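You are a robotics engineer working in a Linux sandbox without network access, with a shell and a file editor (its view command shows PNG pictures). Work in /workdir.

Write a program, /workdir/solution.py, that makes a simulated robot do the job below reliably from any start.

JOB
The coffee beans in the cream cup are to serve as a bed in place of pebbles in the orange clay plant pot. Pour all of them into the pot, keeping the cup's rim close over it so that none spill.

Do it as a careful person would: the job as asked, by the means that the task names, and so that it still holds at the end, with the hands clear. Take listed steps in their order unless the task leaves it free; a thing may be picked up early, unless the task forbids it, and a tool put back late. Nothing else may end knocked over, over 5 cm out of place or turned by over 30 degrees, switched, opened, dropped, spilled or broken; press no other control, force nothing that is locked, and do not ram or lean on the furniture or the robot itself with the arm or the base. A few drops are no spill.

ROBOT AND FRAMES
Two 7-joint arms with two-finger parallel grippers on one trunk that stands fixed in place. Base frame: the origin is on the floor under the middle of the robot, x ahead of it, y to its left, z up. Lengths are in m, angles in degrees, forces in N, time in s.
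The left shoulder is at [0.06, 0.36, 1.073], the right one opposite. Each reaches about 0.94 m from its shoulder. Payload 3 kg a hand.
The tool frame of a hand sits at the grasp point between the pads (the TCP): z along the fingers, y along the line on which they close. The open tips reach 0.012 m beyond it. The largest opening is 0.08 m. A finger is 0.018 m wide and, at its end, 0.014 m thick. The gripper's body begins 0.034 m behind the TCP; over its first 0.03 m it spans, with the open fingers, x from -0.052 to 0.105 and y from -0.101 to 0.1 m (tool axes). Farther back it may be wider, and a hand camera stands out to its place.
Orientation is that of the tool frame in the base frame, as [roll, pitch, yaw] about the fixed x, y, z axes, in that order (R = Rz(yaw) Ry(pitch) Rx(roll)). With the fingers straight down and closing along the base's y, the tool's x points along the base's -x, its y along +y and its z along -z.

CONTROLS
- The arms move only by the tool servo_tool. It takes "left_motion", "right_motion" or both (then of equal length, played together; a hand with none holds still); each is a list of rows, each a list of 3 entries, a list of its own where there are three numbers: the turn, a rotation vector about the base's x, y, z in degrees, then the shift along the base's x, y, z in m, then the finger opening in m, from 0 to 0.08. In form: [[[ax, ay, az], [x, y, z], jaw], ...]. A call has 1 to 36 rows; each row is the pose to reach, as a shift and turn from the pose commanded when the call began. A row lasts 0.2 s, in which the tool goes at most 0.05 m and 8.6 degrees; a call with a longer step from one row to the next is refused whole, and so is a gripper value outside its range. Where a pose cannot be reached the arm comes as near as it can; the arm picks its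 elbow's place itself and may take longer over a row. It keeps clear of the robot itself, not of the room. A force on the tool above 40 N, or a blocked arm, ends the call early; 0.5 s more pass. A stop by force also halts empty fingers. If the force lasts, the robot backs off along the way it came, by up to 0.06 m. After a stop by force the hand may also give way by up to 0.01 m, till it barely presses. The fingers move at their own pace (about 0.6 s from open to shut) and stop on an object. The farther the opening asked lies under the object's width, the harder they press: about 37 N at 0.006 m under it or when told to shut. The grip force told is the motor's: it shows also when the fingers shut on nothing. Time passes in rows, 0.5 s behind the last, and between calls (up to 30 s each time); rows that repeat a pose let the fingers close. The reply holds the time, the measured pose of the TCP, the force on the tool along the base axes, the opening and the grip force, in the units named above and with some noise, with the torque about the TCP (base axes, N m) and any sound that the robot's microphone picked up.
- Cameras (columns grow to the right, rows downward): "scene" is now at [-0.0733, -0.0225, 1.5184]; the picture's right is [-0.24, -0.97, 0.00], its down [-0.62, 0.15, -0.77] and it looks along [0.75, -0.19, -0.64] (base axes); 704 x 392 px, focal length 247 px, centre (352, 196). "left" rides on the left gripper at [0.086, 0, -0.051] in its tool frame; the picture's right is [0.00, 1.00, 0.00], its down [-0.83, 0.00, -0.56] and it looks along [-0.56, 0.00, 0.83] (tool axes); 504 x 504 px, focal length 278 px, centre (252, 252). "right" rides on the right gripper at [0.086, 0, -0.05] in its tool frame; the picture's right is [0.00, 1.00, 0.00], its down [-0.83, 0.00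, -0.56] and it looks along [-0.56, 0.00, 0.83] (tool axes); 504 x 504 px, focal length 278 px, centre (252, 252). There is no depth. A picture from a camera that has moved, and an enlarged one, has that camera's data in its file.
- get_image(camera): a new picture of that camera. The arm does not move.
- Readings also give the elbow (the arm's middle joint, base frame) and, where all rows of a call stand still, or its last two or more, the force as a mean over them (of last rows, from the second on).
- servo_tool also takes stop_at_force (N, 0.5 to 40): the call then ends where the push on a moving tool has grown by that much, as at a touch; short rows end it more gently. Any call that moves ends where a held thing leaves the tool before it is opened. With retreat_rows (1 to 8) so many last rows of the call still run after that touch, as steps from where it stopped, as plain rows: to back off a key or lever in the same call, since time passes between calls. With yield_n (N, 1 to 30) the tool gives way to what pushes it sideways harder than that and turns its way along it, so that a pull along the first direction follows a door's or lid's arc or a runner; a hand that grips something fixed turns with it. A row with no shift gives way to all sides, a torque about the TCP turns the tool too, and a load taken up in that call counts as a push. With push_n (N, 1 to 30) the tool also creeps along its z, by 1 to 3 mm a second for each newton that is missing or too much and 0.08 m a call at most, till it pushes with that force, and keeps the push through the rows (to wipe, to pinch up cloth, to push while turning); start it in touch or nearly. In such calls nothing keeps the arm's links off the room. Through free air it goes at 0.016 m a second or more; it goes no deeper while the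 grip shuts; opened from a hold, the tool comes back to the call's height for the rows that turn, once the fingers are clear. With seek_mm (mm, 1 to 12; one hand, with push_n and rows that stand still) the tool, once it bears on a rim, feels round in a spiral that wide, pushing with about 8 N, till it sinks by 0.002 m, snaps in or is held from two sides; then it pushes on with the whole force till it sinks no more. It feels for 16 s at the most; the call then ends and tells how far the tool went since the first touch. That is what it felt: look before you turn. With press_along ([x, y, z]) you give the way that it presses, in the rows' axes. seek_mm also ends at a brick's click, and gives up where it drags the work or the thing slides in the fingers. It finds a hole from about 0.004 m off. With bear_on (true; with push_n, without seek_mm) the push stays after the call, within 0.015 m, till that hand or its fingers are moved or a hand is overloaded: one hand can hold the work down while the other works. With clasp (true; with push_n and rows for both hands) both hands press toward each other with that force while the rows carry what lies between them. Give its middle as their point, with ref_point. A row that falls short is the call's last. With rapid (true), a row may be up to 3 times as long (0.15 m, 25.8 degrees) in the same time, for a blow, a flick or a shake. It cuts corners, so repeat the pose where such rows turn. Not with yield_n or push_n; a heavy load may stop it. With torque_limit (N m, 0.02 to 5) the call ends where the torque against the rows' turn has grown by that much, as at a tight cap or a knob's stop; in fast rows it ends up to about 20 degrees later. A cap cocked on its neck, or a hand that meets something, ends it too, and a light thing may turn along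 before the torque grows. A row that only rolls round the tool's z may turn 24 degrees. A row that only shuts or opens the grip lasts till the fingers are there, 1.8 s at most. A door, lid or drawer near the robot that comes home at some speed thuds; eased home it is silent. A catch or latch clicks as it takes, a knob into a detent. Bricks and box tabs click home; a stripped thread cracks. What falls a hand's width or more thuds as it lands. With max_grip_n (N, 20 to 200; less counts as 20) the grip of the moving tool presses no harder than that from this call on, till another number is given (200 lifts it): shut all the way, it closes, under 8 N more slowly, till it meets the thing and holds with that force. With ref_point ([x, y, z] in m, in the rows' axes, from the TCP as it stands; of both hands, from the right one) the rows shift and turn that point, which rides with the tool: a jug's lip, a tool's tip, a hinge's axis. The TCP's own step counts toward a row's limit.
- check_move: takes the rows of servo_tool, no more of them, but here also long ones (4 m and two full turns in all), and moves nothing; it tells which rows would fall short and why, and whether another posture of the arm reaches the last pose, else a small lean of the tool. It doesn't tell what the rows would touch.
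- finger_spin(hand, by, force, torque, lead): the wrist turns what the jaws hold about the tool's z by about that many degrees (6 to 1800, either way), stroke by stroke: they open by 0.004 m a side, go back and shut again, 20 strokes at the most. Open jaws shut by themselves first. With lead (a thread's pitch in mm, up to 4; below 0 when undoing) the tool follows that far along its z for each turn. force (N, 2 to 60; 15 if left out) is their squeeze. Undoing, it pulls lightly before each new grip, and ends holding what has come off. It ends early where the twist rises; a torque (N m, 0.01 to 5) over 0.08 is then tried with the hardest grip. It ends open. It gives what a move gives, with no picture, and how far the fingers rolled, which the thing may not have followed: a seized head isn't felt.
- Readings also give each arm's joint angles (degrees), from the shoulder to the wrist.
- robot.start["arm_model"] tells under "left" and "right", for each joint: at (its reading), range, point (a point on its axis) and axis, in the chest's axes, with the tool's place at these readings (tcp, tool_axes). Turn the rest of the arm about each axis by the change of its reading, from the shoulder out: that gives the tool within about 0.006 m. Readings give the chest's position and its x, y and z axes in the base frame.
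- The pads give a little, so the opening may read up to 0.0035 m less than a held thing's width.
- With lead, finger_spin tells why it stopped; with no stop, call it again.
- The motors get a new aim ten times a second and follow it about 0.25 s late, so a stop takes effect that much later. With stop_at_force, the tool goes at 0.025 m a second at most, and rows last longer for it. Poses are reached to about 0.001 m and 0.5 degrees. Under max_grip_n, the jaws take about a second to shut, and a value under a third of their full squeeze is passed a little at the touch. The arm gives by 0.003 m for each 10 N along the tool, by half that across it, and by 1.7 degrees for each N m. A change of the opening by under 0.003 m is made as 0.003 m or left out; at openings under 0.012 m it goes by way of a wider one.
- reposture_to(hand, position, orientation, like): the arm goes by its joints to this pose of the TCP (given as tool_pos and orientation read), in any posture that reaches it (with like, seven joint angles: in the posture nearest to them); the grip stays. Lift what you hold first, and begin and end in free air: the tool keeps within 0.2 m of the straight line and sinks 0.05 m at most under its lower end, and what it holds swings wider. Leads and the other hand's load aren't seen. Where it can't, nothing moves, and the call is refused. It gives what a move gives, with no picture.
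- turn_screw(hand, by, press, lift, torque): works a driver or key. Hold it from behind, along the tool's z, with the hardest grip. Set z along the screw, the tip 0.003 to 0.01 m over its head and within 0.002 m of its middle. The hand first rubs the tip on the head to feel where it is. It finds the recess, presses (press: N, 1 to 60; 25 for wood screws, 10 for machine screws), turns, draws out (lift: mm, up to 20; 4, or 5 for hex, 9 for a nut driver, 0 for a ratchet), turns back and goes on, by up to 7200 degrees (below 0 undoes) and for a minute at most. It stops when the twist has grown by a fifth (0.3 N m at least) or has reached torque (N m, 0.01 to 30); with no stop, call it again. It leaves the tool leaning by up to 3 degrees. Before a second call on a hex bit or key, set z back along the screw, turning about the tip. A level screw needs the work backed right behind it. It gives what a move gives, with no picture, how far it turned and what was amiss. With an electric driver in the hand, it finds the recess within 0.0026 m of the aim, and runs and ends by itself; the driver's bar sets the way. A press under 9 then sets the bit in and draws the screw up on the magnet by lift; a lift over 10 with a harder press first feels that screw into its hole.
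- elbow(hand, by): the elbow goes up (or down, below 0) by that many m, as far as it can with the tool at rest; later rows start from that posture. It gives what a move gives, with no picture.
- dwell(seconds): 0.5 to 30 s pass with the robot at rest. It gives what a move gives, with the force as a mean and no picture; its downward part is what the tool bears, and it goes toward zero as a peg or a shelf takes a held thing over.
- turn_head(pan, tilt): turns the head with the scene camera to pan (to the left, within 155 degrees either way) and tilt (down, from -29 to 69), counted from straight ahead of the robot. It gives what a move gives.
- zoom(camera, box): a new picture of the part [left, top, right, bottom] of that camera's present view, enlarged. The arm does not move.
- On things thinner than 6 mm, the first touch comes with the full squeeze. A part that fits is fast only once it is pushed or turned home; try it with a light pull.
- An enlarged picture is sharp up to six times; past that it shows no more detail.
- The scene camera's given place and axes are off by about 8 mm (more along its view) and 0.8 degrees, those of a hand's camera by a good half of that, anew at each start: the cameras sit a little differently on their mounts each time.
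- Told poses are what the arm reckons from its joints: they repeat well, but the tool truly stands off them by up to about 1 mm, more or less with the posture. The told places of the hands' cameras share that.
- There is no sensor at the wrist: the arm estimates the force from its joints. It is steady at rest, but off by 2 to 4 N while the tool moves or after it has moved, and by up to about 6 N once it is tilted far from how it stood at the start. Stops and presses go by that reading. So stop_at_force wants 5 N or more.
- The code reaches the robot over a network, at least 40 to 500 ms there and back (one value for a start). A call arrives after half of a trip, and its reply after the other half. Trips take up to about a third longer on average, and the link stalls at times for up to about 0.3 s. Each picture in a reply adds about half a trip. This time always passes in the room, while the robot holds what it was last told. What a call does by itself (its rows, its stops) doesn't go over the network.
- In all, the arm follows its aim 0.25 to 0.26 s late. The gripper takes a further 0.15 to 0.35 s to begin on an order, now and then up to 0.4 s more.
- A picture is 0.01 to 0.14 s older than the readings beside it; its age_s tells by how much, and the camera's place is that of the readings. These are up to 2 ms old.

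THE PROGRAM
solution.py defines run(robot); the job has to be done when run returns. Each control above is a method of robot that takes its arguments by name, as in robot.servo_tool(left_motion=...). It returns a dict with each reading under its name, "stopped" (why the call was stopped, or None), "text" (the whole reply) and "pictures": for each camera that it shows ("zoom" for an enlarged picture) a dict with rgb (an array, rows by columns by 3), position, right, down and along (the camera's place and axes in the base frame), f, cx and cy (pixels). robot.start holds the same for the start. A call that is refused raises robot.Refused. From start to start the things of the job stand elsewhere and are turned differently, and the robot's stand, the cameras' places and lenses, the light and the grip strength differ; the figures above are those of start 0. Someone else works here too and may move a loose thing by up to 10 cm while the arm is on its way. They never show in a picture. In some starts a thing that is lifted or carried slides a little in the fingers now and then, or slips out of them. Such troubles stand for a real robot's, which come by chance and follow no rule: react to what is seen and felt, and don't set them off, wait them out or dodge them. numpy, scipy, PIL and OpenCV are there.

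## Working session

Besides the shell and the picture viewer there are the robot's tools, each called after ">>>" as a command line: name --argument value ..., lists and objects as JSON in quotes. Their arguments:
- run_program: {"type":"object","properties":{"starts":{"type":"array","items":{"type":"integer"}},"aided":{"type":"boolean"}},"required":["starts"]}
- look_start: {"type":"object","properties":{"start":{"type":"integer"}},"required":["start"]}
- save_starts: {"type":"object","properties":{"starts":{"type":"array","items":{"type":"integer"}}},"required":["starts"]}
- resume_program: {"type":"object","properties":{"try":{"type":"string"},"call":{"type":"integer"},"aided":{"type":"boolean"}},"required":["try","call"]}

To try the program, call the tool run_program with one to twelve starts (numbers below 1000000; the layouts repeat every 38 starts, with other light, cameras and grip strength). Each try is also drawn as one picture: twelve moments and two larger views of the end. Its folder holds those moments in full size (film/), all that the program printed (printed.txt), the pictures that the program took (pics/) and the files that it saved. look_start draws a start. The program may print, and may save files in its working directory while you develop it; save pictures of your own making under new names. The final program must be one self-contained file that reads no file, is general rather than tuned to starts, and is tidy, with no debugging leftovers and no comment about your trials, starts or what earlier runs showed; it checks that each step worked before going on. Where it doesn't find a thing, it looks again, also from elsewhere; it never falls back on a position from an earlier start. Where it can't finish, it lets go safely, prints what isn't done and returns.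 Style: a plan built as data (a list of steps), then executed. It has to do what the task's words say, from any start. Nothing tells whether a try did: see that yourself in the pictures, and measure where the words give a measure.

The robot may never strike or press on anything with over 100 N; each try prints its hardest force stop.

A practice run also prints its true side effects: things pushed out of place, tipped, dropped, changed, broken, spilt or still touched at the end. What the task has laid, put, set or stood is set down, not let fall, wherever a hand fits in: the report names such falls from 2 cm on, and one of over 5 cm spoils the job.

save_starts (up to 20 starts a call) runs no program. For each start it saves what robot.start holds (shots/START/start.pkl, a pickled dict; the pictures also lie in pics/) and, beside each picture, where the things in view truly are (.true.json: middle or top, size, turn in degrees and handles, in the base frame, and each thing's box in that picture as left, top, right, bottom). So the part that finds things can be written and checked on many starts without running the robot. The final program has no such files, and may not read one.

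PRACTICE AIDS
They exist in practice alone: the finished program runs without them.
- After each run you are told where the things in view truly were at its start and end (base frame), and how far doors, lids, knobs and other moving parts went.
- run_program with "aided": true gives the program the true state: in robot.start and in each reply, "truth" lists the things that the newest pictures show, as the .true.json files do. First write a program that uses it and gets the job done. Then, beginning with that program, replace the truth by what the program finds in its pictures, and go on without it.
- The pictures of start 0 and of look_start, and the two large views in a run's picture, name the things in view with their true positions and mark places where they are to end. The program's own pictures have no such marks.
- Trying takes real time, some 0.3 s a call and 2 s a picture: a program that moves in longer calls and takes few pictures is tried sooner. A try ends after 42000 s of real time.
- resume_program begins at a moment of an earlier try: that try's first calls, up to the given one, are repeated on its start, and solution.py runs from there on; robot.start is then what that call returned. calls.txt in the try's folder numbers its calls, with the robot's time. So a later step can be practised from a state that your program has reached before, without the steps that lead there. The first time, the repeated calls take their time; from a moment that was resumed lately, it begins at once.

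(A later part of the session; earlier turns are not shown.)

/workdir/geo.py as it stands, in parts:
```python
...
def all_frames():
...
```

```bash
cd /workdir && cat src/d_see.py
```

```text
# ---------------------------------------------------------------- pictures

class Picture:
    """A picture with its camera; offset (camera axes, m) corrects the camera's told place."""

    def __init__(self, data, offset=(0.0, 0.0, 0.0)):
        self.axes = np.stack([data["right"], data["down"], data["along"]], 1).astype(float)
        self.position = np.asarray(data["position"], float) + self.axes @ np.asarray(offset)
        self.f, self.centre = float(data["f"]), np.array([data["cx"], data["cy"]], float) - 0.5
        self.rgb = cv2.GaussianBlur(np.asarray(data["rgb"], np.float32), (0, 0), 0.8)
        self.log = np.log(self.rgb + 12)
        red, green, blue = np.moveaxis(cv2.GaussianBlur(self.rgb, (0, 0), 0.8) + 4, -1, 0)
        self.value = np.maximum(np.maximum(red, green), blue) - 4
        self.orange = ramp(green / red, 0.68, 0.58)
        self.blue = ramp(blue / red, 1.15, 1.45)
        self.set_mat_level(42.0)

    def set_mat_level(self, level):
        """Class the pixels, given how bright the black mat shows."""
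        dark = ramp(self.value, 1.9 * level + 8, 1.5 * level + 4)
        self.mat = dark * (1 - self.orange) * (1 - self.blue)
        self.pale = (1 - dark) * (1 - self.orange) * (1 - self.blue)

    def project(self, points):
        local = (points - self.position) @ self.axes
        depth = np.where(local[..., 2:] > 0.01, local[..., 2:], np.nan)
        return self.centre + self.f * local[..., :2] / depth

    def read(self, layer, pixels):
        """Values of a layer at pixels; NaN outside the picture."""
        flat = np.nan_to_num(pixels.reshape(-1, 2), nan=-9.0).clip(-9, 9999).astype(np.float32)
        padded = np.pad(flat, ((0, -len(flat) % 4096), (0, 0))).reshape(-1, 4096, 2)
        values = cv2.remap(layer, padded, None, cv2.INTER_LINEAR, borderMode=cv2.BORDER_CONSTANT,
                           borderValue=(np.nan,) * 4)
        return values.reshape((-1,) + layer.shape[2:])[:len(flat)].reshape(pixels.shape[:-1] + layer.shape[2:])

    def at(self, layer, points):
        return self.read(layer, self.project(points))


def ramp(values, zero, one):
    return np.clip((values - zero) / (one - zero), 0, 1).astype(np.float32)


def mean_seen(values, axis=-1):
    """Mean with what is out of view counted as nothing."""
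    return np.nan_to_num(values).mean(axis)


def climb(score, start, steps, rounds):
    """Pattern search for the highest score; score takes a batch of rows."""
    best, steps = np.array(start, float), np.array(steps, float)
    moves = np.stack(np.meshgrid(*[[0, -1, 1]] * len(best)), -1).reshape(-1, len(best))
    while rounds:
        scores = score(best + moves * steps)
        pick = np.argmax(scores)
        if scores[pick] > scores[0] + 1e-9:
            best = best + moves[pick] * steps
        else:
            steps, rounds = steps / 2, rounds - 1
    return best, scores[0]


# The outline of an open finger's black pad as a hand camera that sits true sees it
# (pixels from the picture's centre at a focal length of 277.5), and its depth.
PAD_OUTLINE = np.array([(146.6, 90.8), (115.8, 91.1), (114.0, 96.3), (115.0, 101.5), (110.3, 103.4),
                        (108.2, 113.9), (110.6, 128.2), (117.6, 137.4), (116.9, 144.4),
                        (123.7, 163.2), (149.0, 163.2), (165.2, 136.1), (169.2, 132.4)])
PAD_DEPTH = 0.094


def camera_offset(pictures):
    """How far a hand camera sits from its told place, from where it sees its own open fingers."""
    edges = np.roll(PAD_OUTLINE, -1, 0) - PAD_OUTLINE
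    points, normals = [], []
    for corner, edge in zip(PAD_OUTLINE, edges):
        count = int(np.ceil(np.linalg.norm(edge) / 4))
        points += [corner + edge * (k + 0.5) / count for k in range(count)]
        normals += [unit(np.array([-edge[1], edge[0]]))] * count
    points = np.concatenate([points, np.array(points) * [-1, 1]]) * PAD_DEPTH / 277.5
    normals = np.concatenate([normals, np.array(normals) * [-1, 1]])
    layers = [picture.log.mean(-1) for picture in pictures]

    def score(offsets, reach):
        total = 0
        for picture, layer in zip(pictures, layers):
            pixels = picture.centre + picture.f * (points - offsets[:, None, :2]) / (PAD_DEPTH - offsets[:, None, 2:])
            step = picture.read(layer, pixels + reach * normals) - picture.read(layer, pixels - reach * normals)
            total = total + mean_seen(np.tanh(step / 0.8))
        return total / len(pictures)

    span = np.arange(-0.012, 0.0121, 0.001)
    trials = np.stack(np.meshgrid(span, span, 1.5 * span[::2]), -1).reshape(-1, 3)
    return climb(lambda offsets: score(offsets, 1.3), trials[np.argmax(score(trials, 3.0))], [0.0005] * 3, 4)


# ---------------------------------------------------------------- finding the things

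def border(inset, height=0.0):
    """Points round the chest's top in its own frame, inset from the outer edge."""
    x, y = TOP_LENGTH / 2 - inset, TOP_DEPTH / 2 - inset
    long, short = np.linspace(-x, x, 40), np.linspace(-y, y, 28)
    return np.concatenate([np.stack([long, 0 * long + side * y, 0 * long + height], -1) for side in (-1, 1)]
                          + [np.stack([0 * short + side * x, short, 0 * short + height], -1) for side in (-1, 1)])


def refine_top(pictures, pose, coarse=True):
    """Fit the top's (x, y, z, turn) to the black mat with its blue edge."""
    def layer_mean(rows, name, points):
        placed = points @ inverse(spin(2, rows[:, 3])) + rows[:, None, :3]
        return sum(mean_seen(picture.at(getattr(picture, name), placed)) for picture in pictures) / len(pictures)

    def rough(rows):
        inside, outside = (np.concatenate([border(k * side) for k in (0.008, 0.02, 0.035)]) for side in (1, -1))
        return layer_mean(rows, "mat", inside) - layer_mean(rows, "mat", outside)

    def fine(rows):
        lip = np.concatenate([border(k, 0.008) for k in (0.001, 0.004, 0.007)])
        return layer_mean(rows, "blue", lip) + layer_mean(rows, "mat", border(0.02)) - layer_mean(rows, "mat", border(-0.008))

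    if coarse:
        pose = climb(rough, pose, [0.012, 0.012, 0.012, 2], 2)[0]
    return climb(fine, pose, [0.004, 0.004, 0.004, 0.6], 3)


def find_top(pictures):
    """The chest's top as (x, y, z, turn), with its second axis pointing away from the robot, and a score."""
    step = 0.02
    x, y = np.meshgrid(np.arange(-0.2, 1.5, step), np.arange(-1.2, 1.2, step), indexing="ij")
    around = np.stack(np.meshgrid(*[np.arange(-26, 27) * step] * 2, indexing="ij"), -1)
    blues = [cv2.dilate(picture.blue, np.ones((1 + int(picture.f / 40),) * 2)) for picture in pictures]
    found = {}
    for z in np.arange(0.72, 1.16, 0.03):
        plane = np.stack([x, y, 0 * x + z], -1)
        mat = sum(np.nan_to_num(picture.at(picture.mat, plane) - 0.3) for picture in pictures)
        blue = sum(np.nan_to_num(picture.at(layer, plane)) for picture, layer in zip(pictures, blues))
        for turn in range(0, 180, 5):
            beyond = (np.abs(around @ spin(2, turn)[:2, :2]) - [TOP_LENGTH / 2, TOP_DEPTH / 2]).max(-1)
            inner, edge, outer = (part.astype(np.float32) / part.sum() for part in (
                beyond < -0.02, np.abs(beyond) < 0.012, np.abs(beyond - 0.035) < 0.025))
            match = (cv2.filter2D(mat, -1, inner - outer, borderType=cv2.BORDER_CONSTANT)
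                     + cv2.filter2D(blue, -1, 1.5 * edge - 3 * inner, borderType=cv2.BORDER_CONSTANT))
            best = np.unravel_index(np.argmax(match), match.shape)
            found[turn] = max(found.get(turn, ()), (match[best], x[best], y[best], z, turn))
    fits = [refine_top(pictures, row[1:]) for row in sorted(found.values(), reverse=True)[:6]]
    pose, score = max(fits, key=lambda fit: fit[1])
    if spin(2, pose[3])[:, 1] @ (pose[:3] * [1, 1, 0]) < 0:
        pose[3] -= 180
    return pose, score


def learn_mat(picture, room):
    """Set a picture's classes by the brightness of the mat in it."""
    spots = np.concatenate([border(inset) for inset in np.arange(0.03, 0.22, 0.02)]) @ room.axes.T + room.middle
    values = picture.at(picture.value, spots)
    values = values[values < 85]
    if len(values) > 40:
        picture.set_mat_level(np.percentile(values, 60))
    return picture


@dataclass
class Vessel:
    name: str
    colour: str      # the class of its pixels
    rings: tuple     # (depth under the rim, radius), from the rim to the foot

    @property
    def radius(self):
        return self.rings[0][1]

    @property
    def height(self):
        return self.rings[-1][0]

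    def points(self, grow=0.0, count=48):
        return np.concatenate([circle(radius + grow, count, -depth) for depth, radius in self.rings])

    def outline(self, picture, rim, turn=np.eye(3), count=64):
        """Points on the outline in this picture (from the rim's middle, vessel's axes) and outward normals."""
        points = self.points()
        pixels = picture.project(points @ turn.T + rim)
        if np.isnan(pixels).any():
            return None
        hull = cv2.convexHull(pixels.astype(np.float32), returnPoints=False)[:, 0]
        hull = np.r_[hull, hull[0]]
        run = np.r_[0, np.cumsum(np.linalg.norm(np.diff(pixels[hull], axis=0), axis=1))]
        marks = (np.arange(count) + 0.5) * run[-1] / count
        edge = np.searchsorted(run, marks) - 1
        share = ((marks - run[edge]) / (run[edge + 1] - run[edge]))[:, None]
        first, second = hull[edge], hull[edge + 1]
        along = unit(pixels[second] - pixels[first])
        return points[first] * (1 - share) + points[second] * share, along[:, ::-1] * [1, -1]


CUP = Vessel("cream cup", "pale", ((0.0, CUP_R), (CUP_H, CUP_R)))
POT = Vessel("clay pot", "orange", ((0.0, POT_R), (0.018, POT_R - 0.001), (POT_H, POT_FOOT_R)))


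def likeness(picture, vessel, rims):
    """How well the upright vessel, at each of some nearby places, fits a picture (0 to 1)."""
    outline = vessel.outline(picture, rims.mean(0), count=40)
    if outline is None:
        return np.zeros(len(rims))
    points, normals = outline
    pixels = picture.project(rims[:, None] + points)
    reach = max(1.5, 0.004 * picture.f / np.linalg.norm(rims.mean(0) - picture.position)) * normals
    contrast = np.linalg.norm(picture.read(picture.log, pixels - reach) - picture.read(picture.log, pixels + reach), axis=-1)
    middle = pixels.mean(1, keepdims=True)
    inside = np.concatenate([pixels - reach, middle + 0.6 * (pixels - middle)], 1)
    return mean_seen(np.tanh(contrast / 0.6)) * mean_seen(picture.read(getattr(picture, vessel.colour), inside))


def search(pictures, room, vessel):
    """The best place for a vessel's rim over the whole top, and its score."""
    step, block = 0.004, 15
    x, y = np.meshgrid(np.arange(-82, 83) * step, np.arange(-52, 53) * step, indexing="ij")
    rims = np.stack([x, y, 0 * x + vessel.height], -1) @ room.axes.T + room.middle
    total = 0
    for picture in pictures:
        scores = np.zeros(x.shape)
        for i in range(0, x.shape[0], block):
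            for j in range(0, x.shape[1], block):
                part = np.s_[i:i + block, j:j + block]
                scores[part] = likeness(picture, vessel, rims[part].reshape(-1, 3)).reshape(block, block)
        total = total + 0.7 * ndimage.maximum_filter(scores, 5) + 0.3 * scores
    best = np.unravel_index(np.argmax(total), total.shape)
    return rims[best], total[best] / len(pictures), total / len(pictures), rims


def find_clutter(pictures, room, known):
    """Cells over the top that no picture shows to be empty, leaving out the known vessels at their rims."""
    cells = room.grid()[:, :, :27]
    empty, occupied = np.zeros(cells.shape[:3], bool), np.zeros(cells.shape[:3], bool)
    for picture in pictures:
        on_top = np.zeros(picture.mat.shape, np.uint8)
        rows, columns = np.indices(on_top.shape)
        rays = np.dstack([(np.dstack([columns, rows]) - picture.centre) / picture.f, np.ones(on_top.shape)]) @ picture.axes.T
        reach = (room.middle[2] - picture.position[2]) / np.minimum(rays[..., 2:], -1e-6)
        spots = room.local(picture.position + reach * rays)
        on_top = (np.abs(spots[..., :2]) < [TOP_LENGTH / 2 - 0.02, TOP_DEPTH / 2 - 0.02]).all(-1)
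        size = int(0.012 * picture.f / np.linalg.norm(room.middle - picture.position)) * 2 + 1
        things = ((picture.mat < 0.5) & (picture.blue < 0.5) | ~on_top).astype(np.uint8)
        free = cv2.morphologyEx(1 - things, cv2.MORPH_OPEN, cv2.getStructuringElement(cv2.MORPH_ELLIPSE, (size, size)))
        labels, count = ndimage.label(free)
        areas = np.bincount(labels.ravel())
        areas[0] = 0
        free = areas[labels] > 0.1 * areas.max()
        other = (on_top & ~free).astype(np.uint8)
        for vessel, rim in known:
            pixels = picture.project(np.concatenate([vessel.points(0.012) + k * UP for k in (-0.01, 0.01)]) + rim)
            if not np.isnan(pixels).any():
                cv2.fillConvexPoly(other, cv2.convexHull(pixels.astype(np.int32)), 0)
        pixels = picture.project(cells)
        empty |= picture.read(free.astype(np.float32), pixels) > 0.5
        occupied |= picture.read(other.astype(np.float32), pixels) > 0.5
    standing = np.logical_and.accumulate(~empty, axis=2)
    foot = standing[:, :, 4] & occupied[:, :, :4].any(-1)
    foot &= (np.abs(room.local(cells[:, :, 0])[..., :2]) < [TOP_LENGTH / 2 - 0.02, TOP_DEPTH / 2 - 0.02]).all(-1)
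    for vessel, rim in known:
        foot &= np.linalg.norm(cells[:, :, 0, :2] - rim[:2], axis=-1) > vessel.radius + 0.008
    foot = ndimage.binary_opening(foot, circle_mask(4))
    filled = np.zeros(Room.GRID_SHAPE, bool)
    filled[:, :, :27] = standing & foot[..., None]
    return ndimage.binary_dilation(filled)


def circle_mask(radius):
    return np.hypot(*np.mgrid[-radius:radius + 1, -radius:radius + 1]) <= radius + 0.3
```

```bash
cd /workdir && cat aid_main.py lib.py geo.py showlog.py cat.py t_see.py; nproc
```

```text
import pickle
NOTES=[]
def note(*a): NOTES.append(' '.join(map(str,a)))
def pose_of(r,h): return np.array(r[h+'_tool_pos']),Rotation.from_euler('xyz',r[h+'_orientation'],degrees=True).as_matrix()
class B:
    def __init__(s,robot): s.robot=robot;s.r=robot.start;s.log=[];s.T={};s.jaw={'left':OPEN,'right':OPEN}
    def go(s,h,poses,step=0.03,deg=6,**kw):
        p0,R0=pose_of(s.r,h);path=[];pp,RR=p0,R0
        for p,R in poses:
            rv=Rotation.from_matrix(R@RR.T).as_rotvec();n=max(1,int(np.ceil(max(np.linalg.norm(p-pp)/step,np.degrees(np.linalg.norm(rv))/deg))))
            path+=[(pp+(p-pp)*k/n,Rotation.from_rotvec(rv*k/n).as_matrix()@RR) for k in range(1,n+1)];pp,RR=p,R
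        for a in range(0,len(path),30):
            p0,R0=pose_of(s.r,h)
            rows=[[list(Rotation.from_matrix(R@R0.T).as_rotvec(degrees=True)),list(p-p0),s.jaw[h]] for p,R in path[a:a+30]]
            s.r=s.robot.servo_tool(**{h+'_motion':rows},**kw)
        r=s.r;note(r['time_s'],'err',((pose_of(r,h)[0]-path[-1][0])*1e3).round(1),r[h+'_joint angles'],'F',r[h+'_contact_force'],r[h+'_torque'],r[h+'_opening'],r[h+'_gripper_force'],r['stopped'],[l for l in r['text'].split('\n') if 'sound' in l])
    def snap(s,cam,tag,h,box=None):
        x=s.robot.get_image(camera=cam) if box is None else s.robot.zoom(camera=cam,box=box);T={t['name']:t for t in x['truth'] if t['name'] in('coffee bean cup','clay pot')}
        s.log.append(dict(tag=tag,cam=cam,pic=x['pictures'][cam if box is None else 'zoom'],T=T,r={k:v for k,v in s.r.items() if k not in('pictures','truth')},h=h))
        c=T.get('coffee bean cup')
        if c: p,R=pose_of(s.r,h);note('   ',tag,'cup',c['centre'],'tilt',c['tilt'],'in tool',(1e3*(np.array(c['centre'])-p)@R).round(1),'pot',T.get('clay pot',{}).get('centre'))
        s.T.update(T);s.pic=s.log[-1]['pic'];return s.T
def run(robot):
    b=B(robot);s=robot.start
    try: job(b,robot,s)
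    finally: pickle.dump((s,b.log),open('log.pkl','wb'));open('notes.txt','w').write('\n'.join(NOTES))
def job(b,robot,s):
    T={t['name']:t for t in s['truth']};cup=np.array(T['coffee bean cup']['centre'])+[0,0,.04];pot=np.array(T['clay pot']['centre'])+[0,0,.044]
    offs={h:camera_offset([Picture(s['pictures'][h])])[0] for h in HANDS}
    pics=[Picture(s['pictures']['scene'])]+[Picture(s['pictures'][h],offs[h]) for h in HANDS]
    pose,sc=find_top(pics);pose[2]=0.96;room=Room(pose[:3],spin(2,pose[3]))
    for p in pics:learn_mat(p,room)
    room.set_clutter(find_clutter(pics,room,[(CUP,cup),(POT,pot)]))
    h='right';A=Arm(s,h);L=Arm(s,'left')
    def zoomtop(cam,tag):
        b.snap(cam,tag,h);P=Picture(b.pic);u=P.project(np.concatenate([border(-0.02),border(-0.02,0.13)])@room.axes.T+room.middle);H,W=P.mat.shape
        box=np.r_[np.nanmin(u,0),np.nanmax(u,0)].clip(0,[W,H,W,H]).astype(int).tolist();b.snap(cam,tag+'z',h,box);return box
    for hh,X in (('left',L),('right',A)):
        pl=X.shoulder+[0.24,0,0.35];b.go(hh,[(pl,spin(2,bearing(room.middle-pl))@np.diag([-1.,1,-1]))])
    d=room.middle-pics[0].position;b.r=robot.turn_head(pan=float(bearing(d)),tilt=float(np.degrees(np.arctan2(-d[2],np.hypot(*d[:2])))))
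    boxes={c:zoomtop(c,'sv') for c in('scene','left','right')}
    P,rad=L.all_balls(np.radians([b.r['left_joint angles']]));room.parked=(P[0],rad)
    row,q,c,m=plan_grip(A,room,cup,pot,np.random.default_rng(0));note(row.round(3),np.degrees(q).round(),c,m.round(1))
    way=named(row);heading=bearing(cup-A.shoulder)+way['heading'];hold=grip_in_cup(way['slant'])
    p,R=tool_pose((cup,spin(2,heading)),hold);so=p-STAND_OFF*R[:,2]
    hi=so+0.15*UP-0.03*room.axes[:,1];qq=q[None]
    for k in range(1,6): qq=A.follow(qq,(so+(hi-so)*k/5)[None],R[None],4)[0]
    b.r=robot.reposture_to(hand=h,position=list(hi),orientation=list(Rotation.from_matrix(R).as_euler('xyz',degrees=True)),like=list(np.degrees(qq[0])));note(np.degrees(qq).round(),b.r[h+'_joint angles'])
    b.snap(h,'high',h)
    b.go(h,[(so,R)]);T=b.snap(h,'standoff',h)
    cup=np.array(T['coffee bean cup']['centre'])+[0,0,.04];p,R=tool_pose((cup,spin(2,heading)),hold)
    b.go(h,[(p-0.04*R[:,2],R)],step=0.015);b.snap(h,'near',h)
    b.go(h,[(p,R)],step=0.006);pass
    b.jaw[h]=0.0;b.go(h,[(p,R)]*6,max_grip_n=40);b.snap(h,'shut',h)
    tp=lambda P:[tool_pose(x,hold) for x in P]
    lift=lift_poses(way,heading,room,cup,pot);b.go(h,tp(lift[:1]),step=0.008);b.snap(h,'lift1',h);b.go(h,tp(lift[1:]),step=0.015);T=b.snap(h,'lift2',h)
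    b.snap('left','liftL',h,boxes['left']);T=b.snap('scene','sc',h,boxes['scene']);pot=np.array(T['clay pot']['centre'])+[0,0,.044]
    carry=carry_poses(way,heading,room,lift[-1][0],pot);b.go(h,tp(carry),step=0.02,deg=5);b.snap(h,'over',h)
    last=0
    for t in (50,70,100,130):
        b.go(h,tp([pouring_pose(way,heading,room,pot,x) for x in np.arange(last+2.5,t+.1,2.5)]),step=0.02,deg=6);last=t;b.snap(h,f't{t}',h)
    b.go(h,tp([pouring_pose(way,heading,room,pot,x) for x in np.arange(125,-1,-5)]),step=0.03,deg=7);b.snap(h,'up',h)
    b.go(h,tp(carry[::-1]+lift[::-1]),step=0.03);pass
    b.go(h,[(p-0.004*UP,R)],step=0.004,stop_at_force=6);b.snap(h,'down',h)
    b.jaw[h]=OPEN;b.go(h,[pose_of(b.r,h)]*5);pass
    b.go(h,[(so,R)],step=0.01);b.go(h,[(hi,R)]);b.snap(h,'end',h)
import sys,time,os,pickle,json,glob
os.environ['OMP_NUM_THREADS']=os.environ['OPENBLAS_NUM_THREADS']='1'
for f in sorted(glob.glob('/workdir/src/[a-d]_*.py')): exec(compile(open(f).read(),f,'exec'))
import geo
np.set_printoptions(precision=2,suppress=True,linewidth=200)
def rawpic(path):
    d={a:np.array(b) for a,b in json.load(open(path[:-4]+'.json')).items()};d['rgb']=cv2.imread(path)[:,:,::-1].copy();return d
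def tile(ims,cols,name):
    while len(ims)%cols: ims.append(ims[0]*0)
    cv2.imwrite(name,np.vstack([np.hstack(ims[k:k+cols]) for k in range(0,len(ims),cols)]))
import pickle,json,numpy as np,cv2
def load(i):
    s=pickle.load(open(f'shots/{i}/start.pkl','rb'));T={}
    for c in ['scene','left','right']:
        for t in json.load(open(f'shots/{i}/pics/000_{c}.true.json'))['things']: T[t['name']]=t
    return s,T
def frame_from(T,REF):
    for n,t in T.items():
        if n in REF and 'axis' in t:
            nn=-np.array(t['axis'][:2]);nn/=np.linalg.norm(nn);tt=np.array([nn[1],-nn[0]])
            return np.array(t['centre'][:2])-REF[n][0]*tt-REF[n][1]*nn,tt,nn
def all_frames():
    n0=np.array([1,1])/2**.5;t0=np.array([1,-1])/2**.5;o0=np.array([0.612,0.089]);REF={};F={}
    D=[load(i) for i in range(38)];F[0]=(o0,t0,n0)
    for it in range(3):
        for i in range(38):
            if i not in F:
                f=frame_from(D[i][1],REF)
                if f is None: continue
                F[i]=f
            o,t,n=F[i]
            for k,v in D[i][1].items():
                if 'axis' in v and k not in REF: d=np.array(v['centre'][:2])-o;REF[k]=(d@t,d@n,v['centre'][2])
    F.setdefault(5,(np.array([0.56,-0.40]),np.array([0,-1.]),np.array([1.,0])))
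    return D,F,REF
def proj(c,P):
    d=P-c['position'];z=d@c['along'];return np.stack([c['cx']+c['f']*(d@c['right'])/z,c['cy']+c['f']*(d@c['down'])/z],-1)
if __name__=='__main__':
    D,F,REF=all_frames()
    a=np.array(list(REF.values()));print(sorted(set(np.round(a[:,0],2))),sorted(set(np.round(a[:,1],2))),sorted(set(np.round(a[:,2],2))))
    print(set(range(38))-set(F))
    for i in sorted(F):
        o,t,n=F[i];L=lambda p:np.round([(np.array(p[:2])-o)@t,(np.array(p[:2])-o)@n],3)
        T=D[i][1];print(i,o.round(3),n.round(2),'cup',L(T['coffee bean cup']['centre']),'pot',L(T['clay pot']['centre']),L(T['cabinet green can']['centre']) if 'cabinet green can' in T else '')
    o,t,n=F[0];print([L for L in [np.round([(np.array(p)-o)@t,(np.array(p)-o)@n],3) for p in [(0.68,0.12),(0.609,0.202),(0.521,0.292),(0.497,-0.026)]]])
    ims=[]
    for i,c in [(0,'left'),(31,'left'),(31,'right'),(5,'right'),(14,'left'),(3,'right')]:
        o,t,n=F[i];u,v=np.meshgrid(np.arange(-.5,.5,.002),np.arange(.35,-.35,-.002))
        P=np.dstack([o+u[...,None]*t+v[...,None]*n,u*0+.96]);cam=D[i][0]['pictures'][c];m=proj(cam,P).astype('f4')
        im=cv2.remap(cam['rgb'][:,:,::-1].copy(),m[...,0],m[...,1],1);im[25::50,::4]=(0,255,0);im[::4,::50]=(0,255,0);ims.append(im)
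    cv2.imwrite('v/a.png',np.vstack([np.hstack(ims[:3]),np.hstack(ims[3:])]))
from lib import *
s,L=pickle.load(open(sys.argv[1]+'/log.pkl','rb'));ims=[]
for e in L:
    if e['cam']=='scene' or (len(sys.argv)>2 and e['tag'] not in sys.argv[2:]):continue
    im=cv2.resize(e['pic']['rgb'][:,:,::-1],(340,340),interpolation=cv2.INTER_AREA);cv2.putText(im,e['tag'],(4,18),0,.6,(0,255,255),2);ims.append(im)
tile(ims,5,'v/a.png')
import sys,cv2,numpy as np
out=sys.argv[1]; cols=int(sys.argv[2]); S=int(sys.argv[3]); ims=[]
for f in sys.argv[4:]:
    im=cv2.imread(f); k=S/max(im.shape[:2]); im=cv2.resize(im,None,fx=k,fy=k,interpolation=cv2.INTER_AREA if k<1 else cv2.INTER_CUBIC)
    cv2.putText(im,'/'.join(f.split('/')[-3::2])[-34:],(4,14),0,0.45,(0,255,255),1); ims.append(im)
H=max(i.shape[0] for i in ims);W=max(i.shape[1] for i in ims)
ims=[np.pad(i,((0,H-i.shape[0]),(0,W-i.shape[1]),(0,0))) for i in ims]
while len(ims)%cols: ims.append(ims[0]*0)
cv2.imwrite(out,np.vstack([np.hstack(ims[k:k+cols]) for k in range(0,len(ims),cols)]))
from lib import *
D,F,REF=geo.all_frames()
ims=[]
for i in eval(sys.argv[1]):
    s,T=D[i];t0=time.time()
    pics=[Picture(s['pictures']['scene'])]+[Picture(s['pictures'][h],camera_offset([Picture(s['pictures'][h])])[0]) for h in HANDS]
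    pose,sc=find_top(pics);room=Room(pose[:3],spin(2,pose[3]));t1=time.time()
    for p in pics:learn_mat(p,room)
    o,t,n=F[i];d=pose[:2]-o
    out=f'{i} top {d@t*1e3:.0f} {d@n*1e3:.0f} {pose[2]*1e3-960:.0f} {pose[3]-bearing(t):.1f} s{sc:.2f}';known=[]
    for V,nm in((CUP,'coffee bean cup'),(POT,'clay pot')):
        rim,sc,tot,rims=search(pics,room,V);known.append((V,rim))
        out+=f' | {(rim[:2]-T[nm]["centre"][:2])*1e3} {sc:.2f} 2nd {tot[np.linalg.norm(rims-rim,axis=-1)>0.06].max():.2f}'
    t2=time.time();fill=find_clutter(pics,room,known)
    print(out,'t %.0f %.0f %.0f'%(t1-t0,t2-t1,time.time()-t2),flush=True)
    hm=cv2.applyColorMap((fill.sum(-1).T[::-1]*9).astype('u1'),cv2.COLORMAP_JET);hm=cv2.resize(hm,None,fx=2,fy=2,interpolation=0)
    for V,rim in known:
        l=(room.local(rim)-Room.GRID_LOW)/CELL*2;cv2.circle(hm,(int(l[0]),248-int(l[1])),int(V.radius/CELL*2),(255,255,255),1)
    cv2.putText(hm,str(i),(3,240),0,.6,(255,255,255),1);ims.append(hm)
tile(ims,5,sys.argv[2])
2
```

View /workdir/start0/pics/000_scene.png

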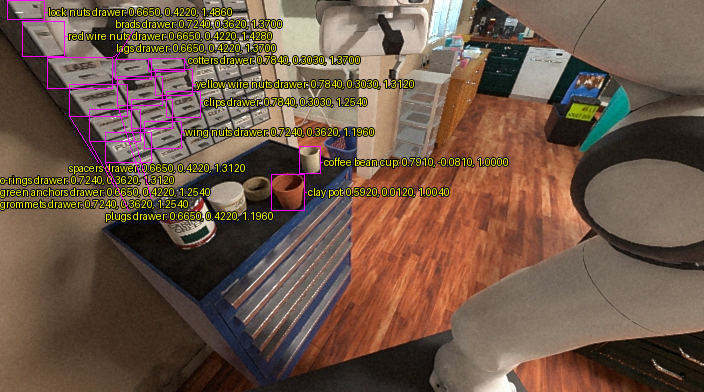

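```bash
cd /workdir && ls runs runs/006_start40 && cat runs/006_start40/notes.txt | cut -c1-260 | head -40; python showlog.py runs/006_start39
```

```text
runs:
003_start0
004_start0
005_start0
006_start39
006_start40
006_start41
006_start42
006_start43
006_start46
006_start47
006_start48
006_start51
006_start69

runs/006_start40:
calls.txt
film
film.png
log.pkl
notes.txt
pics
printed.txt
solution.py
4.1 err [-0.1 -0.1 -0.3] [12.0, -40.4, -5.1, 100.3, -3.6, 120.1, -21.0] F [0.4, -0.8, -0.2] [0.14, 0.03, -0.15] 0.0799 0.2 None []
6.8 err [-0.8  0.1  0.6] [13.7, -40.6, -5.7, 100.2, -4.2, 120.2, -46.5] F [1.7, 0.0, 0.9] [0.11, 0.12, -0.09] 0.0799 0.1 None []
    sv cup [0.811, -0.104, 1.0] tilt 0 in tool [-510.3 -260.8  422.3] pot [0.66, 0.15, 1.004]
    svz cup [0.811, -0.104, 1.0] tilt 0 in tool [-510.3 -260.8  422.3] pot [0.66, 0.15, 1.004]
    sv cup [0.811, -0.104, 1.0] tilt 0 in tool [-510.3 -260.8  422.3] pot [0.66, 0.15, 1.004]
    svz cup [0.811, -0.104, 1.0] tilt 0 in tool [-510.3 -260.8  422.3] pot [0.66, 0.15, 1.004]
    sv cup [0.811, -0.104, 1.0] tilt 0 in tool [-510.3 -260.8  422.3] pot [0.66, 0.15, 1.004]
    svz cup [0.811, -0.104, 1.0] tilt 0 in tool [-510.3 -260.8  422.3] pot [0.66, 0.15, 1.004]
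[-5.7156e+01  2.7719e+01 -1.7906e+01  1.5356e+01  4.3710e+00 -1.1342e+01
 -0.0000e+00 -3.0000e-03  1.0000e-03  0.0000e+00  0.0000e+00  2.0000e-03] [ 33.  31.   3.  88. -73.  64. -70.] 0.19372348616222174 [0.9 1.5 2.8 2.1 1.6 1. ]
[[ 32.  19.   4.  86. -67.  69. -83.]] [29.8, 19.5, 6.7, 85.8, -67.8, 70.3, -82.8]
    high cup [0.811, -0.104, 1.0] tilt 0 in tool [-150.   -29.8  178.4] pot [0.66, 0.15, 1.004]
20.1 err [-0.2 -0.3  0.2] [30.9, 31.0, 5.0, 87.8, -73.8, 64.7, -69.4] F [-2.0, 1.0, 0.8] [-0.22, 0.11, 0.04] 0.0799 0.0 None []
    standoff cup [0.811, -0.104, 1.0] tilt 0 in tool [-1.940e+01  1.000e-01  1.053e+02] pot [0.66, 0.15, 1.004]
21.9 err [-0.  -0.5  0.3] [28.6, 34.7, 3.6, 84.9, -74.9, 61.1, -69.7] F [-1.9, 1.8, -0.5] [-0.2, 0.05, -0.02] 0.0799 0.0 None []
    near cup [0.811, -0.104, 1.0] tilt 0 in tool [-19.5  -0.2  60.2] pot [0.66, 0.15, 1.004]
24.2 err [-0.2 -0.7 -0.7] [26.6, 38.7, 2.4, 81.1, -75.4, 58.7, -70.2] F [-1.8, 1.3, -0.6] [-0.29, 0.17, 0.07] 0.0799 0.0 None []
26.1 err [0.6 0.3 0.5] [26.6, 38.7, 2.4, 81.1, -75.6, 58.4, -70.5] F [-2.6, 1.8, -0.9] [-0.3, 0.06, 0.06] 0.074 21.6 None []
    shut cup [0.812, -0.104, 1.001] tilt 0 in tool [-18.5  -0.1  20.5] pot [0.66, 0.15, 1.004]
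28.7 err [-0.8  0.8  0.2] [26.7, 37.5, 2.5, 81.2, -75.2, 59.0, -71.7] F [-1.9, 1.9, 1.0] [-0.33, -0.06, 0.02] 0.074 21.8 None []
    lift1 cup [0.811, -0.104, 1.0] tilt 0 in tool [-31.9  -0.1  28. ] pot [0.66, 0.15, 1.004]
31.6 err [ 0.5 -0.5 -0.7] [26.1, 33.0, 3.7, 77.9, -70.8, 62.1, -79.9] F [-2.2, 2.7, -2.2] [-0.36, 0.05, -0.12] 0.074 21.7 None []
    lift2 cup [0.812, -0.106, 1.082] tilt 1 in tool [-31.7  -0.6  28.8] pot [0.66, 0.15, 1.004]
    liftL cup [0.812, -0.106, 1.082] tilt 1 in tool [-31.7  -0.6  28.8] pot [0.66, 0.15, 1.004]
    sc cup [0.812, -0.106, 1.082] tilt 1 in tool [-31.7  -0.6  28.8] pot [0.66, 0.15, 1.004]
37.9 err [-0.8  0.9  1.3] [48.8, 36.5, 12.4, 72.0, -72.5, 76.4, -76.2] F [-0.9, 2.2, 1.4] [-0.24, 0.07, -0.06] 0.0736 21.7 None []
    over cup [0.621, 0.184, 1.087] tilt 7 in tool [-25.4   1.2  34.4] pot [0.605, 0.262, 1.004]
42.9 err [ 1.7 -1.8  7.6] [25.3, 33.8, 29.6, 73.5, -29.4, 60.7, -93.3] F [-0.2, -4.2, 9.8] [0.21, -0.17, -0.11] 0.074 21.8 None []
    t50 cup [0.613, 0.194, 1.078] tilt 30 in tool [-12.7  -3.1  36.7] pot [0.602, 0.274, 1.004]
45.5 err [-0.9  1.4 -8.6] [17.5, 40.2, 36.8, 67.6, -13.3, 64.8, -101.7] F [-0.1, -0.8, -1.8] [-0.07, -0.13, 0.1] 0.0747 21.9 None []
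    t70 cup [0.614, 0.194, 1.067] tilt 47 in tool [-11.1  -4.5  35.3] pot [0.593, 0.291, 1.004]
48.8 err [ 0.4 -0.4  0.6] [6.3, 48.7, 46.6, 62.7, 7.3, 67.5, -105.1] F [-0.6, -1.2, -0.5] [-0.1, -0.31, -0.07] 0.0747 22.3 None []
    t100 cup [0.632, 0.186, 1.085] tilt 76 in tool [-10.6  -4.6  36. ] pot [0.593, 0.291, 1.004]
52.1 err [-0.7 -0.2 -0.5] [-4.5, 58.4, 56.9, 65.2, 26.0, 66.4, -108.6] F [-1.0, -0.4, 0.0] [-0.16, -0.26, 0.01] 0.0736 21.8 None []
    t130 cup [0.669, 0.148, 1.053] tilt 22 in tool [41.8  1.6 23.9] pot [0.593, 0.291, 1.004]
58.3 err [0.3 0.2 0.5] [49.7, 36.8, 11.1, 71.6, -71.6, 76.4, -76.9] F [-2.5, 1.2, -2.5] [-0.18, 0.0, -0.04] 0.0736 22.0 None []
    up cup [0.632, 0.179, 1.094] tilt 23 in tool [-13.4   0.9  40.3] pot [0.593, 0.291, 1.004]
63.4 err [-0.6  0.4 -0.8] [28.8, 37.5, -0.5, 81.3, -73.6, 57.8, -71.4] F [-1.6, 1.6, -1.5] [-0.15, 0.13, -0.03] 0.0736 21.8 None []
64.7 err [-0.2  0.2 17.8] [28.8, 37.6, -0.5, 81.2, -73.4, 57.8, -71.7] F [-1.7, 1.5, -0.2] [-0.16, 0.06, -0.01] 0.0736 21.6 stopped in row 3 (right hand): the force on the tool changed by as much as was asked; the commanded pose now lies on the row's line, as 
    down cup [0.826, -0.118, 1.01] tilt 23 in tool [-13.    1.7  40.4] pot [0.593, 0.291, 1.004]
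```

View /workdir/v/a.png

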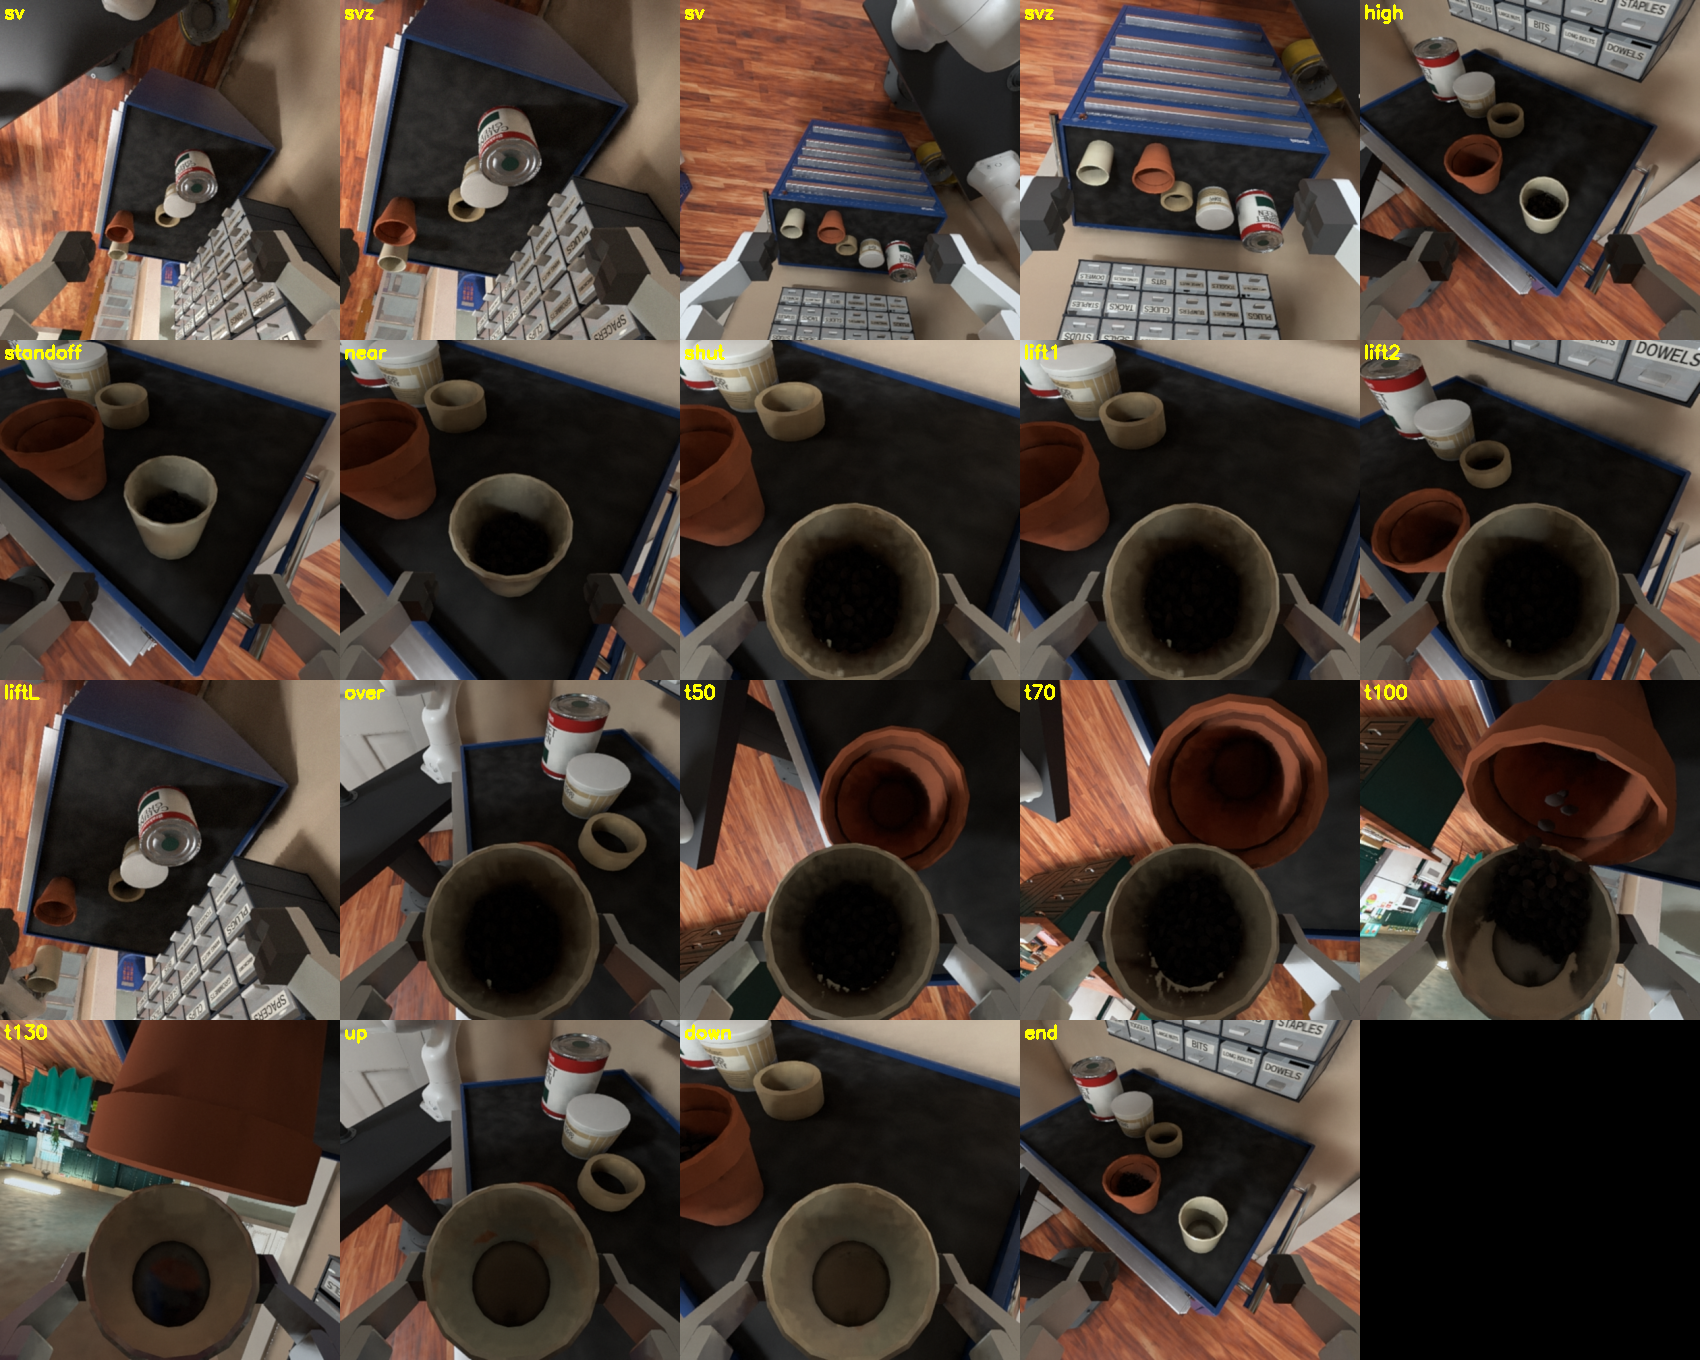

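```bash
cd /workdir && head -4 runs/006_start43/notes.txt | cut -c1-500; ls runs/006_start43/film; python cat.py v/a.png 3 620 shots/5/pics/000_scene.png shots/5/pics/000_left.png shots/5/pics/000_right.png runs/006_start43/film/$(ls runs/006_start43/film | head -1) runs/006_start43/film/$(ls runs/006_start43/film | sed -n 3p) runs/006_start43/film/$(ls runs/006_start43/film | tail -1); python - <<'E'
import sys;sys.path.insert(0,'/workdir')
import geo,numpy as np
D,F,REF=geo.all_frames()
for i in range(38):
    s,T=D[i];o,t,n=F[i];print(i,(o+0.1*n).round(2),n.round(1),np.round(s['left_tool_pos'],2),np.round(s['right_tool_pos'],2),s['head pan, tilt'],[(k,v['centre']) for k,v in T.items() if 'drawer' not in k and k not in('coffee bean cup','clay pot')])
E
```

```text
4.8 err [  45.7 -168.5  -43.5] [44.8, -31.9, -8.4, 102.7, -4.6, 108.9, -3.8] F [-1.2, -2.9, -0.2] [0.34, -0.11, 0.12] 0.0801 0.0 stopped in row 11 (left hand): the arm was blocked; the commanded pose is now the measured one []
6.4 err [0.  0.7 0.2] [0.7, -40.2, -0.1, 100.4, -0.3, 119.6, 2.4] F [0.9, -2.5, -0.2] [0.23, 0.17, 0.04] 0.0801 0.0 None []
    sv cup [0.657, -0.648, 1.0] tilt 0 in tool [-364.8 -275.5  425. ] pot [0.531, -0.38, 1.004]
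    svz cup [0.657, -0.648, 1.0] tilt 0 in tool [-364.8 -275.5  425. ] pot [0.531, -0.38, 1.004]
00_0s.png
01_6s.png
02_8s.png
03_17s.png
04_23s.png
05_29s.png
06_38s.png
07_43s.png
08_52s.png
09_58s.png
10_64s.png
11_64s.png
0 [0.68 0.16] [0.7 0.7] [0.45 0.18 1.39] [ 0.44 -0.2   1.38] [-13.9, 39.5] [('wall anchor', [0.686, 0.445, 1.247])]
1 [0.68 0.16] [0.7 0.7] [0.45 0.18 1.38] [ 0.5  -0.33  1.36] [17.8, 36.6] [('wall anchor', [0.686, 0.445, 1.247]), ('cabinet green can', [0.543, 0.314, 1.022])]
2 [0.68 0.16] [0.7 0.7] [0.45 0.17 1.38] [ 0.4  -0.11  1.42] [0.6, 29.9] [('wall anchor', [0.686, 0.445, 1.247]), ('door bumper', [0.782, 0.297, 1.189])]
3 [0.72 0.19] [0.7 0.7] [0.44 0.29 1.33] [ 0.4  -0.07  1.38] [-8.5, 35.8] [('cabinet green can', [0.63, 0.401, 1.022])]
4 [0.61 0.16] [0.7 0.7] [0.42 0.24 1.37] [ 0.47 -0.12  1.34] [22.4, 41.9] [('wood plug', [0.577, 0.413, 1.189]), ('grommet', [0.662, 0.368, 1.245])]
5 [ 0.66 -0.4 ] [1. 0.] [ 0.34 -0.02  1.42] [ 0.27 -0.4   1.42] [-17.7, 41.6] []
6 [0.68 0.16] [0.7 0.7] [0.39 0.12 1.4 ] [ 0.47 -0.23  1.34] [-5.7, 33.8] []
7 [0.72 0.19] [0.7 0.7] [0.51 0.21 1.36] [ 0.44 -0.21  1.4 ] [17.4, 42.6] [('cabinet green can', [0.573, 0.344, 1.022]), ('wire nut', [0.695, 0.455, 1.139])]
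8 [0.65 0.12] [0.7 0.7] [0.5  0.16 1.36] [ 0.47 -0.26  1.38] [-15.7, 41.8] [('wood plug', [0.613, 0.377, 1.189]), ('wire nut', [0.598, 0.358, 1.139]), ('wall anchor', [0.651, 0.41, 1.247])]
9 [0.72 0.2 ] [0.7 0.7] [0.45 0.19 1.4 ] [ 0.41 -0.26  1.42] [-23.2, 22.7] [('cabinet green can', [0.565, 0.336, 1.022]), ('wall anchor', [0.721, 0.481, 1.247]), ('door bumper', [0.818, 0.332, 1.189])]
10 [0.68 0.16] [0.7 0.7] [0.42 0.24 1.39] [ 0.46 -0.15  1.4 ] [-4.0, 43.0] [('grommet', [0.733, 0.368, 1.245]), ('cabinet green can', [0.536, 0.368, 1.022])]
11 [0.68 0.16] [0.7 0.7] [0.43 0.23 1.42] [ 0.46 -0.14  1.37] [-7.2, 33.4] [('wood plug', [0.648, 0.413, 1.189]), ('grommet', [0.733, 0.368, 1.245])]
12 [0.65 0.19] [0.7 0.7] [0.43 0.22 1.42] [ 0.45 -0.19  1.35] [1.0, 28.4] [('wire nut', [0.742, 0.337, 1.313]), ('wall anchor', [0.626, 0.453, 1.247]), ('wood plug', [0.613, 0.448, 1.189])]
13 [0.68 0.16] [0.7 0.7] [0.45 0.17 1.4 ] [ 0.43 -0.22  1.43] [4.0, 23.3] [('wall anchor', [0.686, 0.445, 1.247])]
14 [0.68 0.23] [0.7 0.7] [0.52 0.37 1.38] [ 0.47 -0.11  1.38] [12.9, 39.8] [('wall anchor', [0.662, 0.488, 1.247]), ('grommet', [0.715, 0.417, 1.245])]
15 [0.68 0.16] [0.7 0.7] [0.54 0.23 1.32] [ 0.47 -0.13  1.39] [-7.8, 38.6] [('wood plug', [0.648, 0.413, 1.189]), ('wire nut', [0.633, 0.394, 1.139]), ('wall anchor', [0.686, 0.445, 1.247])]
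16 [0.72 0.19] [0.7 0.7] [0.44 0.21 1.37] [ 0.47 -0.13  1.37] [-9.4, 39.9] [('cabinet green can', [0.57, 0.404, 1.022]), ('wire nut', [0.695, 0.455, 1.139])]
17 [0.72 0.19] [0.7 0.7] [0.44 0.21 1.41] [ 0.55 -0.22  1.35] [0.4, 21.9] [('wall anchor', [0.721, 0.481, 1.247])]
18 [0.72 0.19] [0.7 0.7] [0.45 0.19 1.38] [ 0.47 -0.14  1.33] [13.9, 28.6] [('wall anchor', [0.721, 0.481, 1.247]), ('wire nut', [0.695, 0.455, 1.139])]
19 [0.65 0.2 ] [0.7 0.7] [0.48 0.19 1.4 ] [ 0.48 -0.22  1.4 ] [-18.2, 40.7] [('wire nut', [0.77, 0.361, 1.313]), ('wall anchor', [0.626, 0.453, 1.247]), ('grommet', [0.697, 0.403, 1.245])]
20 [0.68 0.16] [0.7 0.7] [0.41 0.25 1.42] [ 0.46 -0.15  1.38] [7.5, 39.8] [('wall anchor', [0.662, 0.417, 1.247]), ('wood plug', [0.648, 0.413, 1.189]), ('grommet', [0.733, 0.368, 1.245])]
21 [0.68 0.16] [0.7 0.7] [0.49 0.27 1.38] [ 0.46 -0.16  1.37] [-13.1, 43.5] [('wood plug', [0.648, 0.413, 1.189])]
22 [0.65 0.12] [0.7 0.7] [0.45 0.18 1.37] [ 0.45 -0.17  1.37] [17.2, 32.6] [('wood plug', [0.613, 0.377, 1.189])]
23 [0.68 0.16] [0.7 0.7] [0.44 0.21 1.39] [ 0.39 -0.14  1.42] [-21.1, 44.5] []
24 [0.65 0.12] [0.7 0.7] [0.46 0.15 1.33] [ 0.45 -0.19  1.4 ] [-0.5, 32.8] [('wire nut', [0.624, 0.384, 1.139])]
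25 [0.61 0.16] [0.7 0.7] [0.42 0.24 1.34] [ 0.53 -0.19  1.35] [-15.6, 32.8] [('wire nut', [0.562, 0.394, 1.139]), ('wall anchor', [0.615, 0.445, 1.247])]
26 [0.61 0.16] [0.7 0.7] [0.43 0.23 1.38] [ 0.48 -0.09  1.34] [6.9, 46.8] [('wall anchor', [0.591, 0.417, 1.247]), ('grommet', [0.662, 0.368, 1.245]), ('wood plug', [0.577, 0.413, 1.189])]
27 [0.68 0.16] [0.7 0.7] [0.45 0.19 1.36] [ 0.46 -0.15  1.35] [12.1, 25.7] [('wall anchor', [0.686, 0.445, 1.247]), ('wire nut', [0.66, 0.419, 1.139]), ('cabinet green can', [0.588, 0.315, 1.022])]
28 [0.72 0.19] [0.7 0.7] [0.49 0.18 1.35] [ 0.43 -0.22  1.34] [6.1, 40.8] [('wire nut', [0.695, 0.455, 1.139])]
29 [0.65 0.12] [0.7 0.7] [0.47 0.12 1.37] [ 0.43 -0.23  1.38] [0.5, 35.8] []
30 [0.68 0.16] [0.7 0.7] [0.4  0.1  1.41] [ 0.48 -0.19  1.4 ] [-2.5, 31.0] []
31 [0.55 0.08] [ 1. -0.] [0.55 0.27 1.33] [ 0.57 -0.24  1.34] [11.3, 45.8] [('copper pipe cap', [0.75, -0.146, 1.314]), ('threaded stud', [0.728, -0.149, 1.246]), ('wood plug', [0.7, 0.283, 1.189])]
32 [0.61 0.16] [0.7 0.7] [0.44 0.2  1.34] [ 0.39 -0.14  1.42] [15.6, 30.6] [('wire nut', [0.562, 0.394, 1.139]), ('wall anchor', [0.615, 0.445, 1.247]), ('door bumper', [0.711, 0.297, 1.189])]
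33 [0.68 0.23] [0.7 0.7] [0.51 0.29 1.33] [ 0.4  -0.08  1.4 ] [26.2, 43.0] [('wire nut', [0.633, 0.464, 1.139]), ('wall anchor', [0.686, 0.516, 1.247]), ('door bumper', [0.782, 0.368, 1.189])]
34 [0.68 0.16] [0.7 0.7] [0.5  0.23 1.34] [ 0.38 -0.15  1.42] [10.1, 37.0] [('wire nut', [0.633, 0.394, 1.139]), ('wall anchor', [0.686, 0.445, 1.247])]
35 [0.72 0.19] [0.7 0.7] [0.44 0.2  1.35] [ 0.56 -0.22  1.34] [-5.0, 29.9] [('cabinet green can', [0.567, 0.338, 1.022]), ('wood putty tub', [0.655, 0.248, 0.997])]
36 [0.65 0.12] [0.7 0.7] [0.4  0.1  1.42] [ 0.55 -0.27  1.34] [4.5, 39.2] [('wire nut', [0.742, 0.266, 1.313])]
37 [0.68 0.16] [0.7 0.7] [0.55 0.22 1.32] [ 0.38 -0.15  1.42] [17.0, 42.1] [('wire nut', [0.633, 0.394, 1.139]), ('wall anchor', [0.686, 0.445, 1.247]), ('door bumper', [0.782, 0.297, 1.189])]
```

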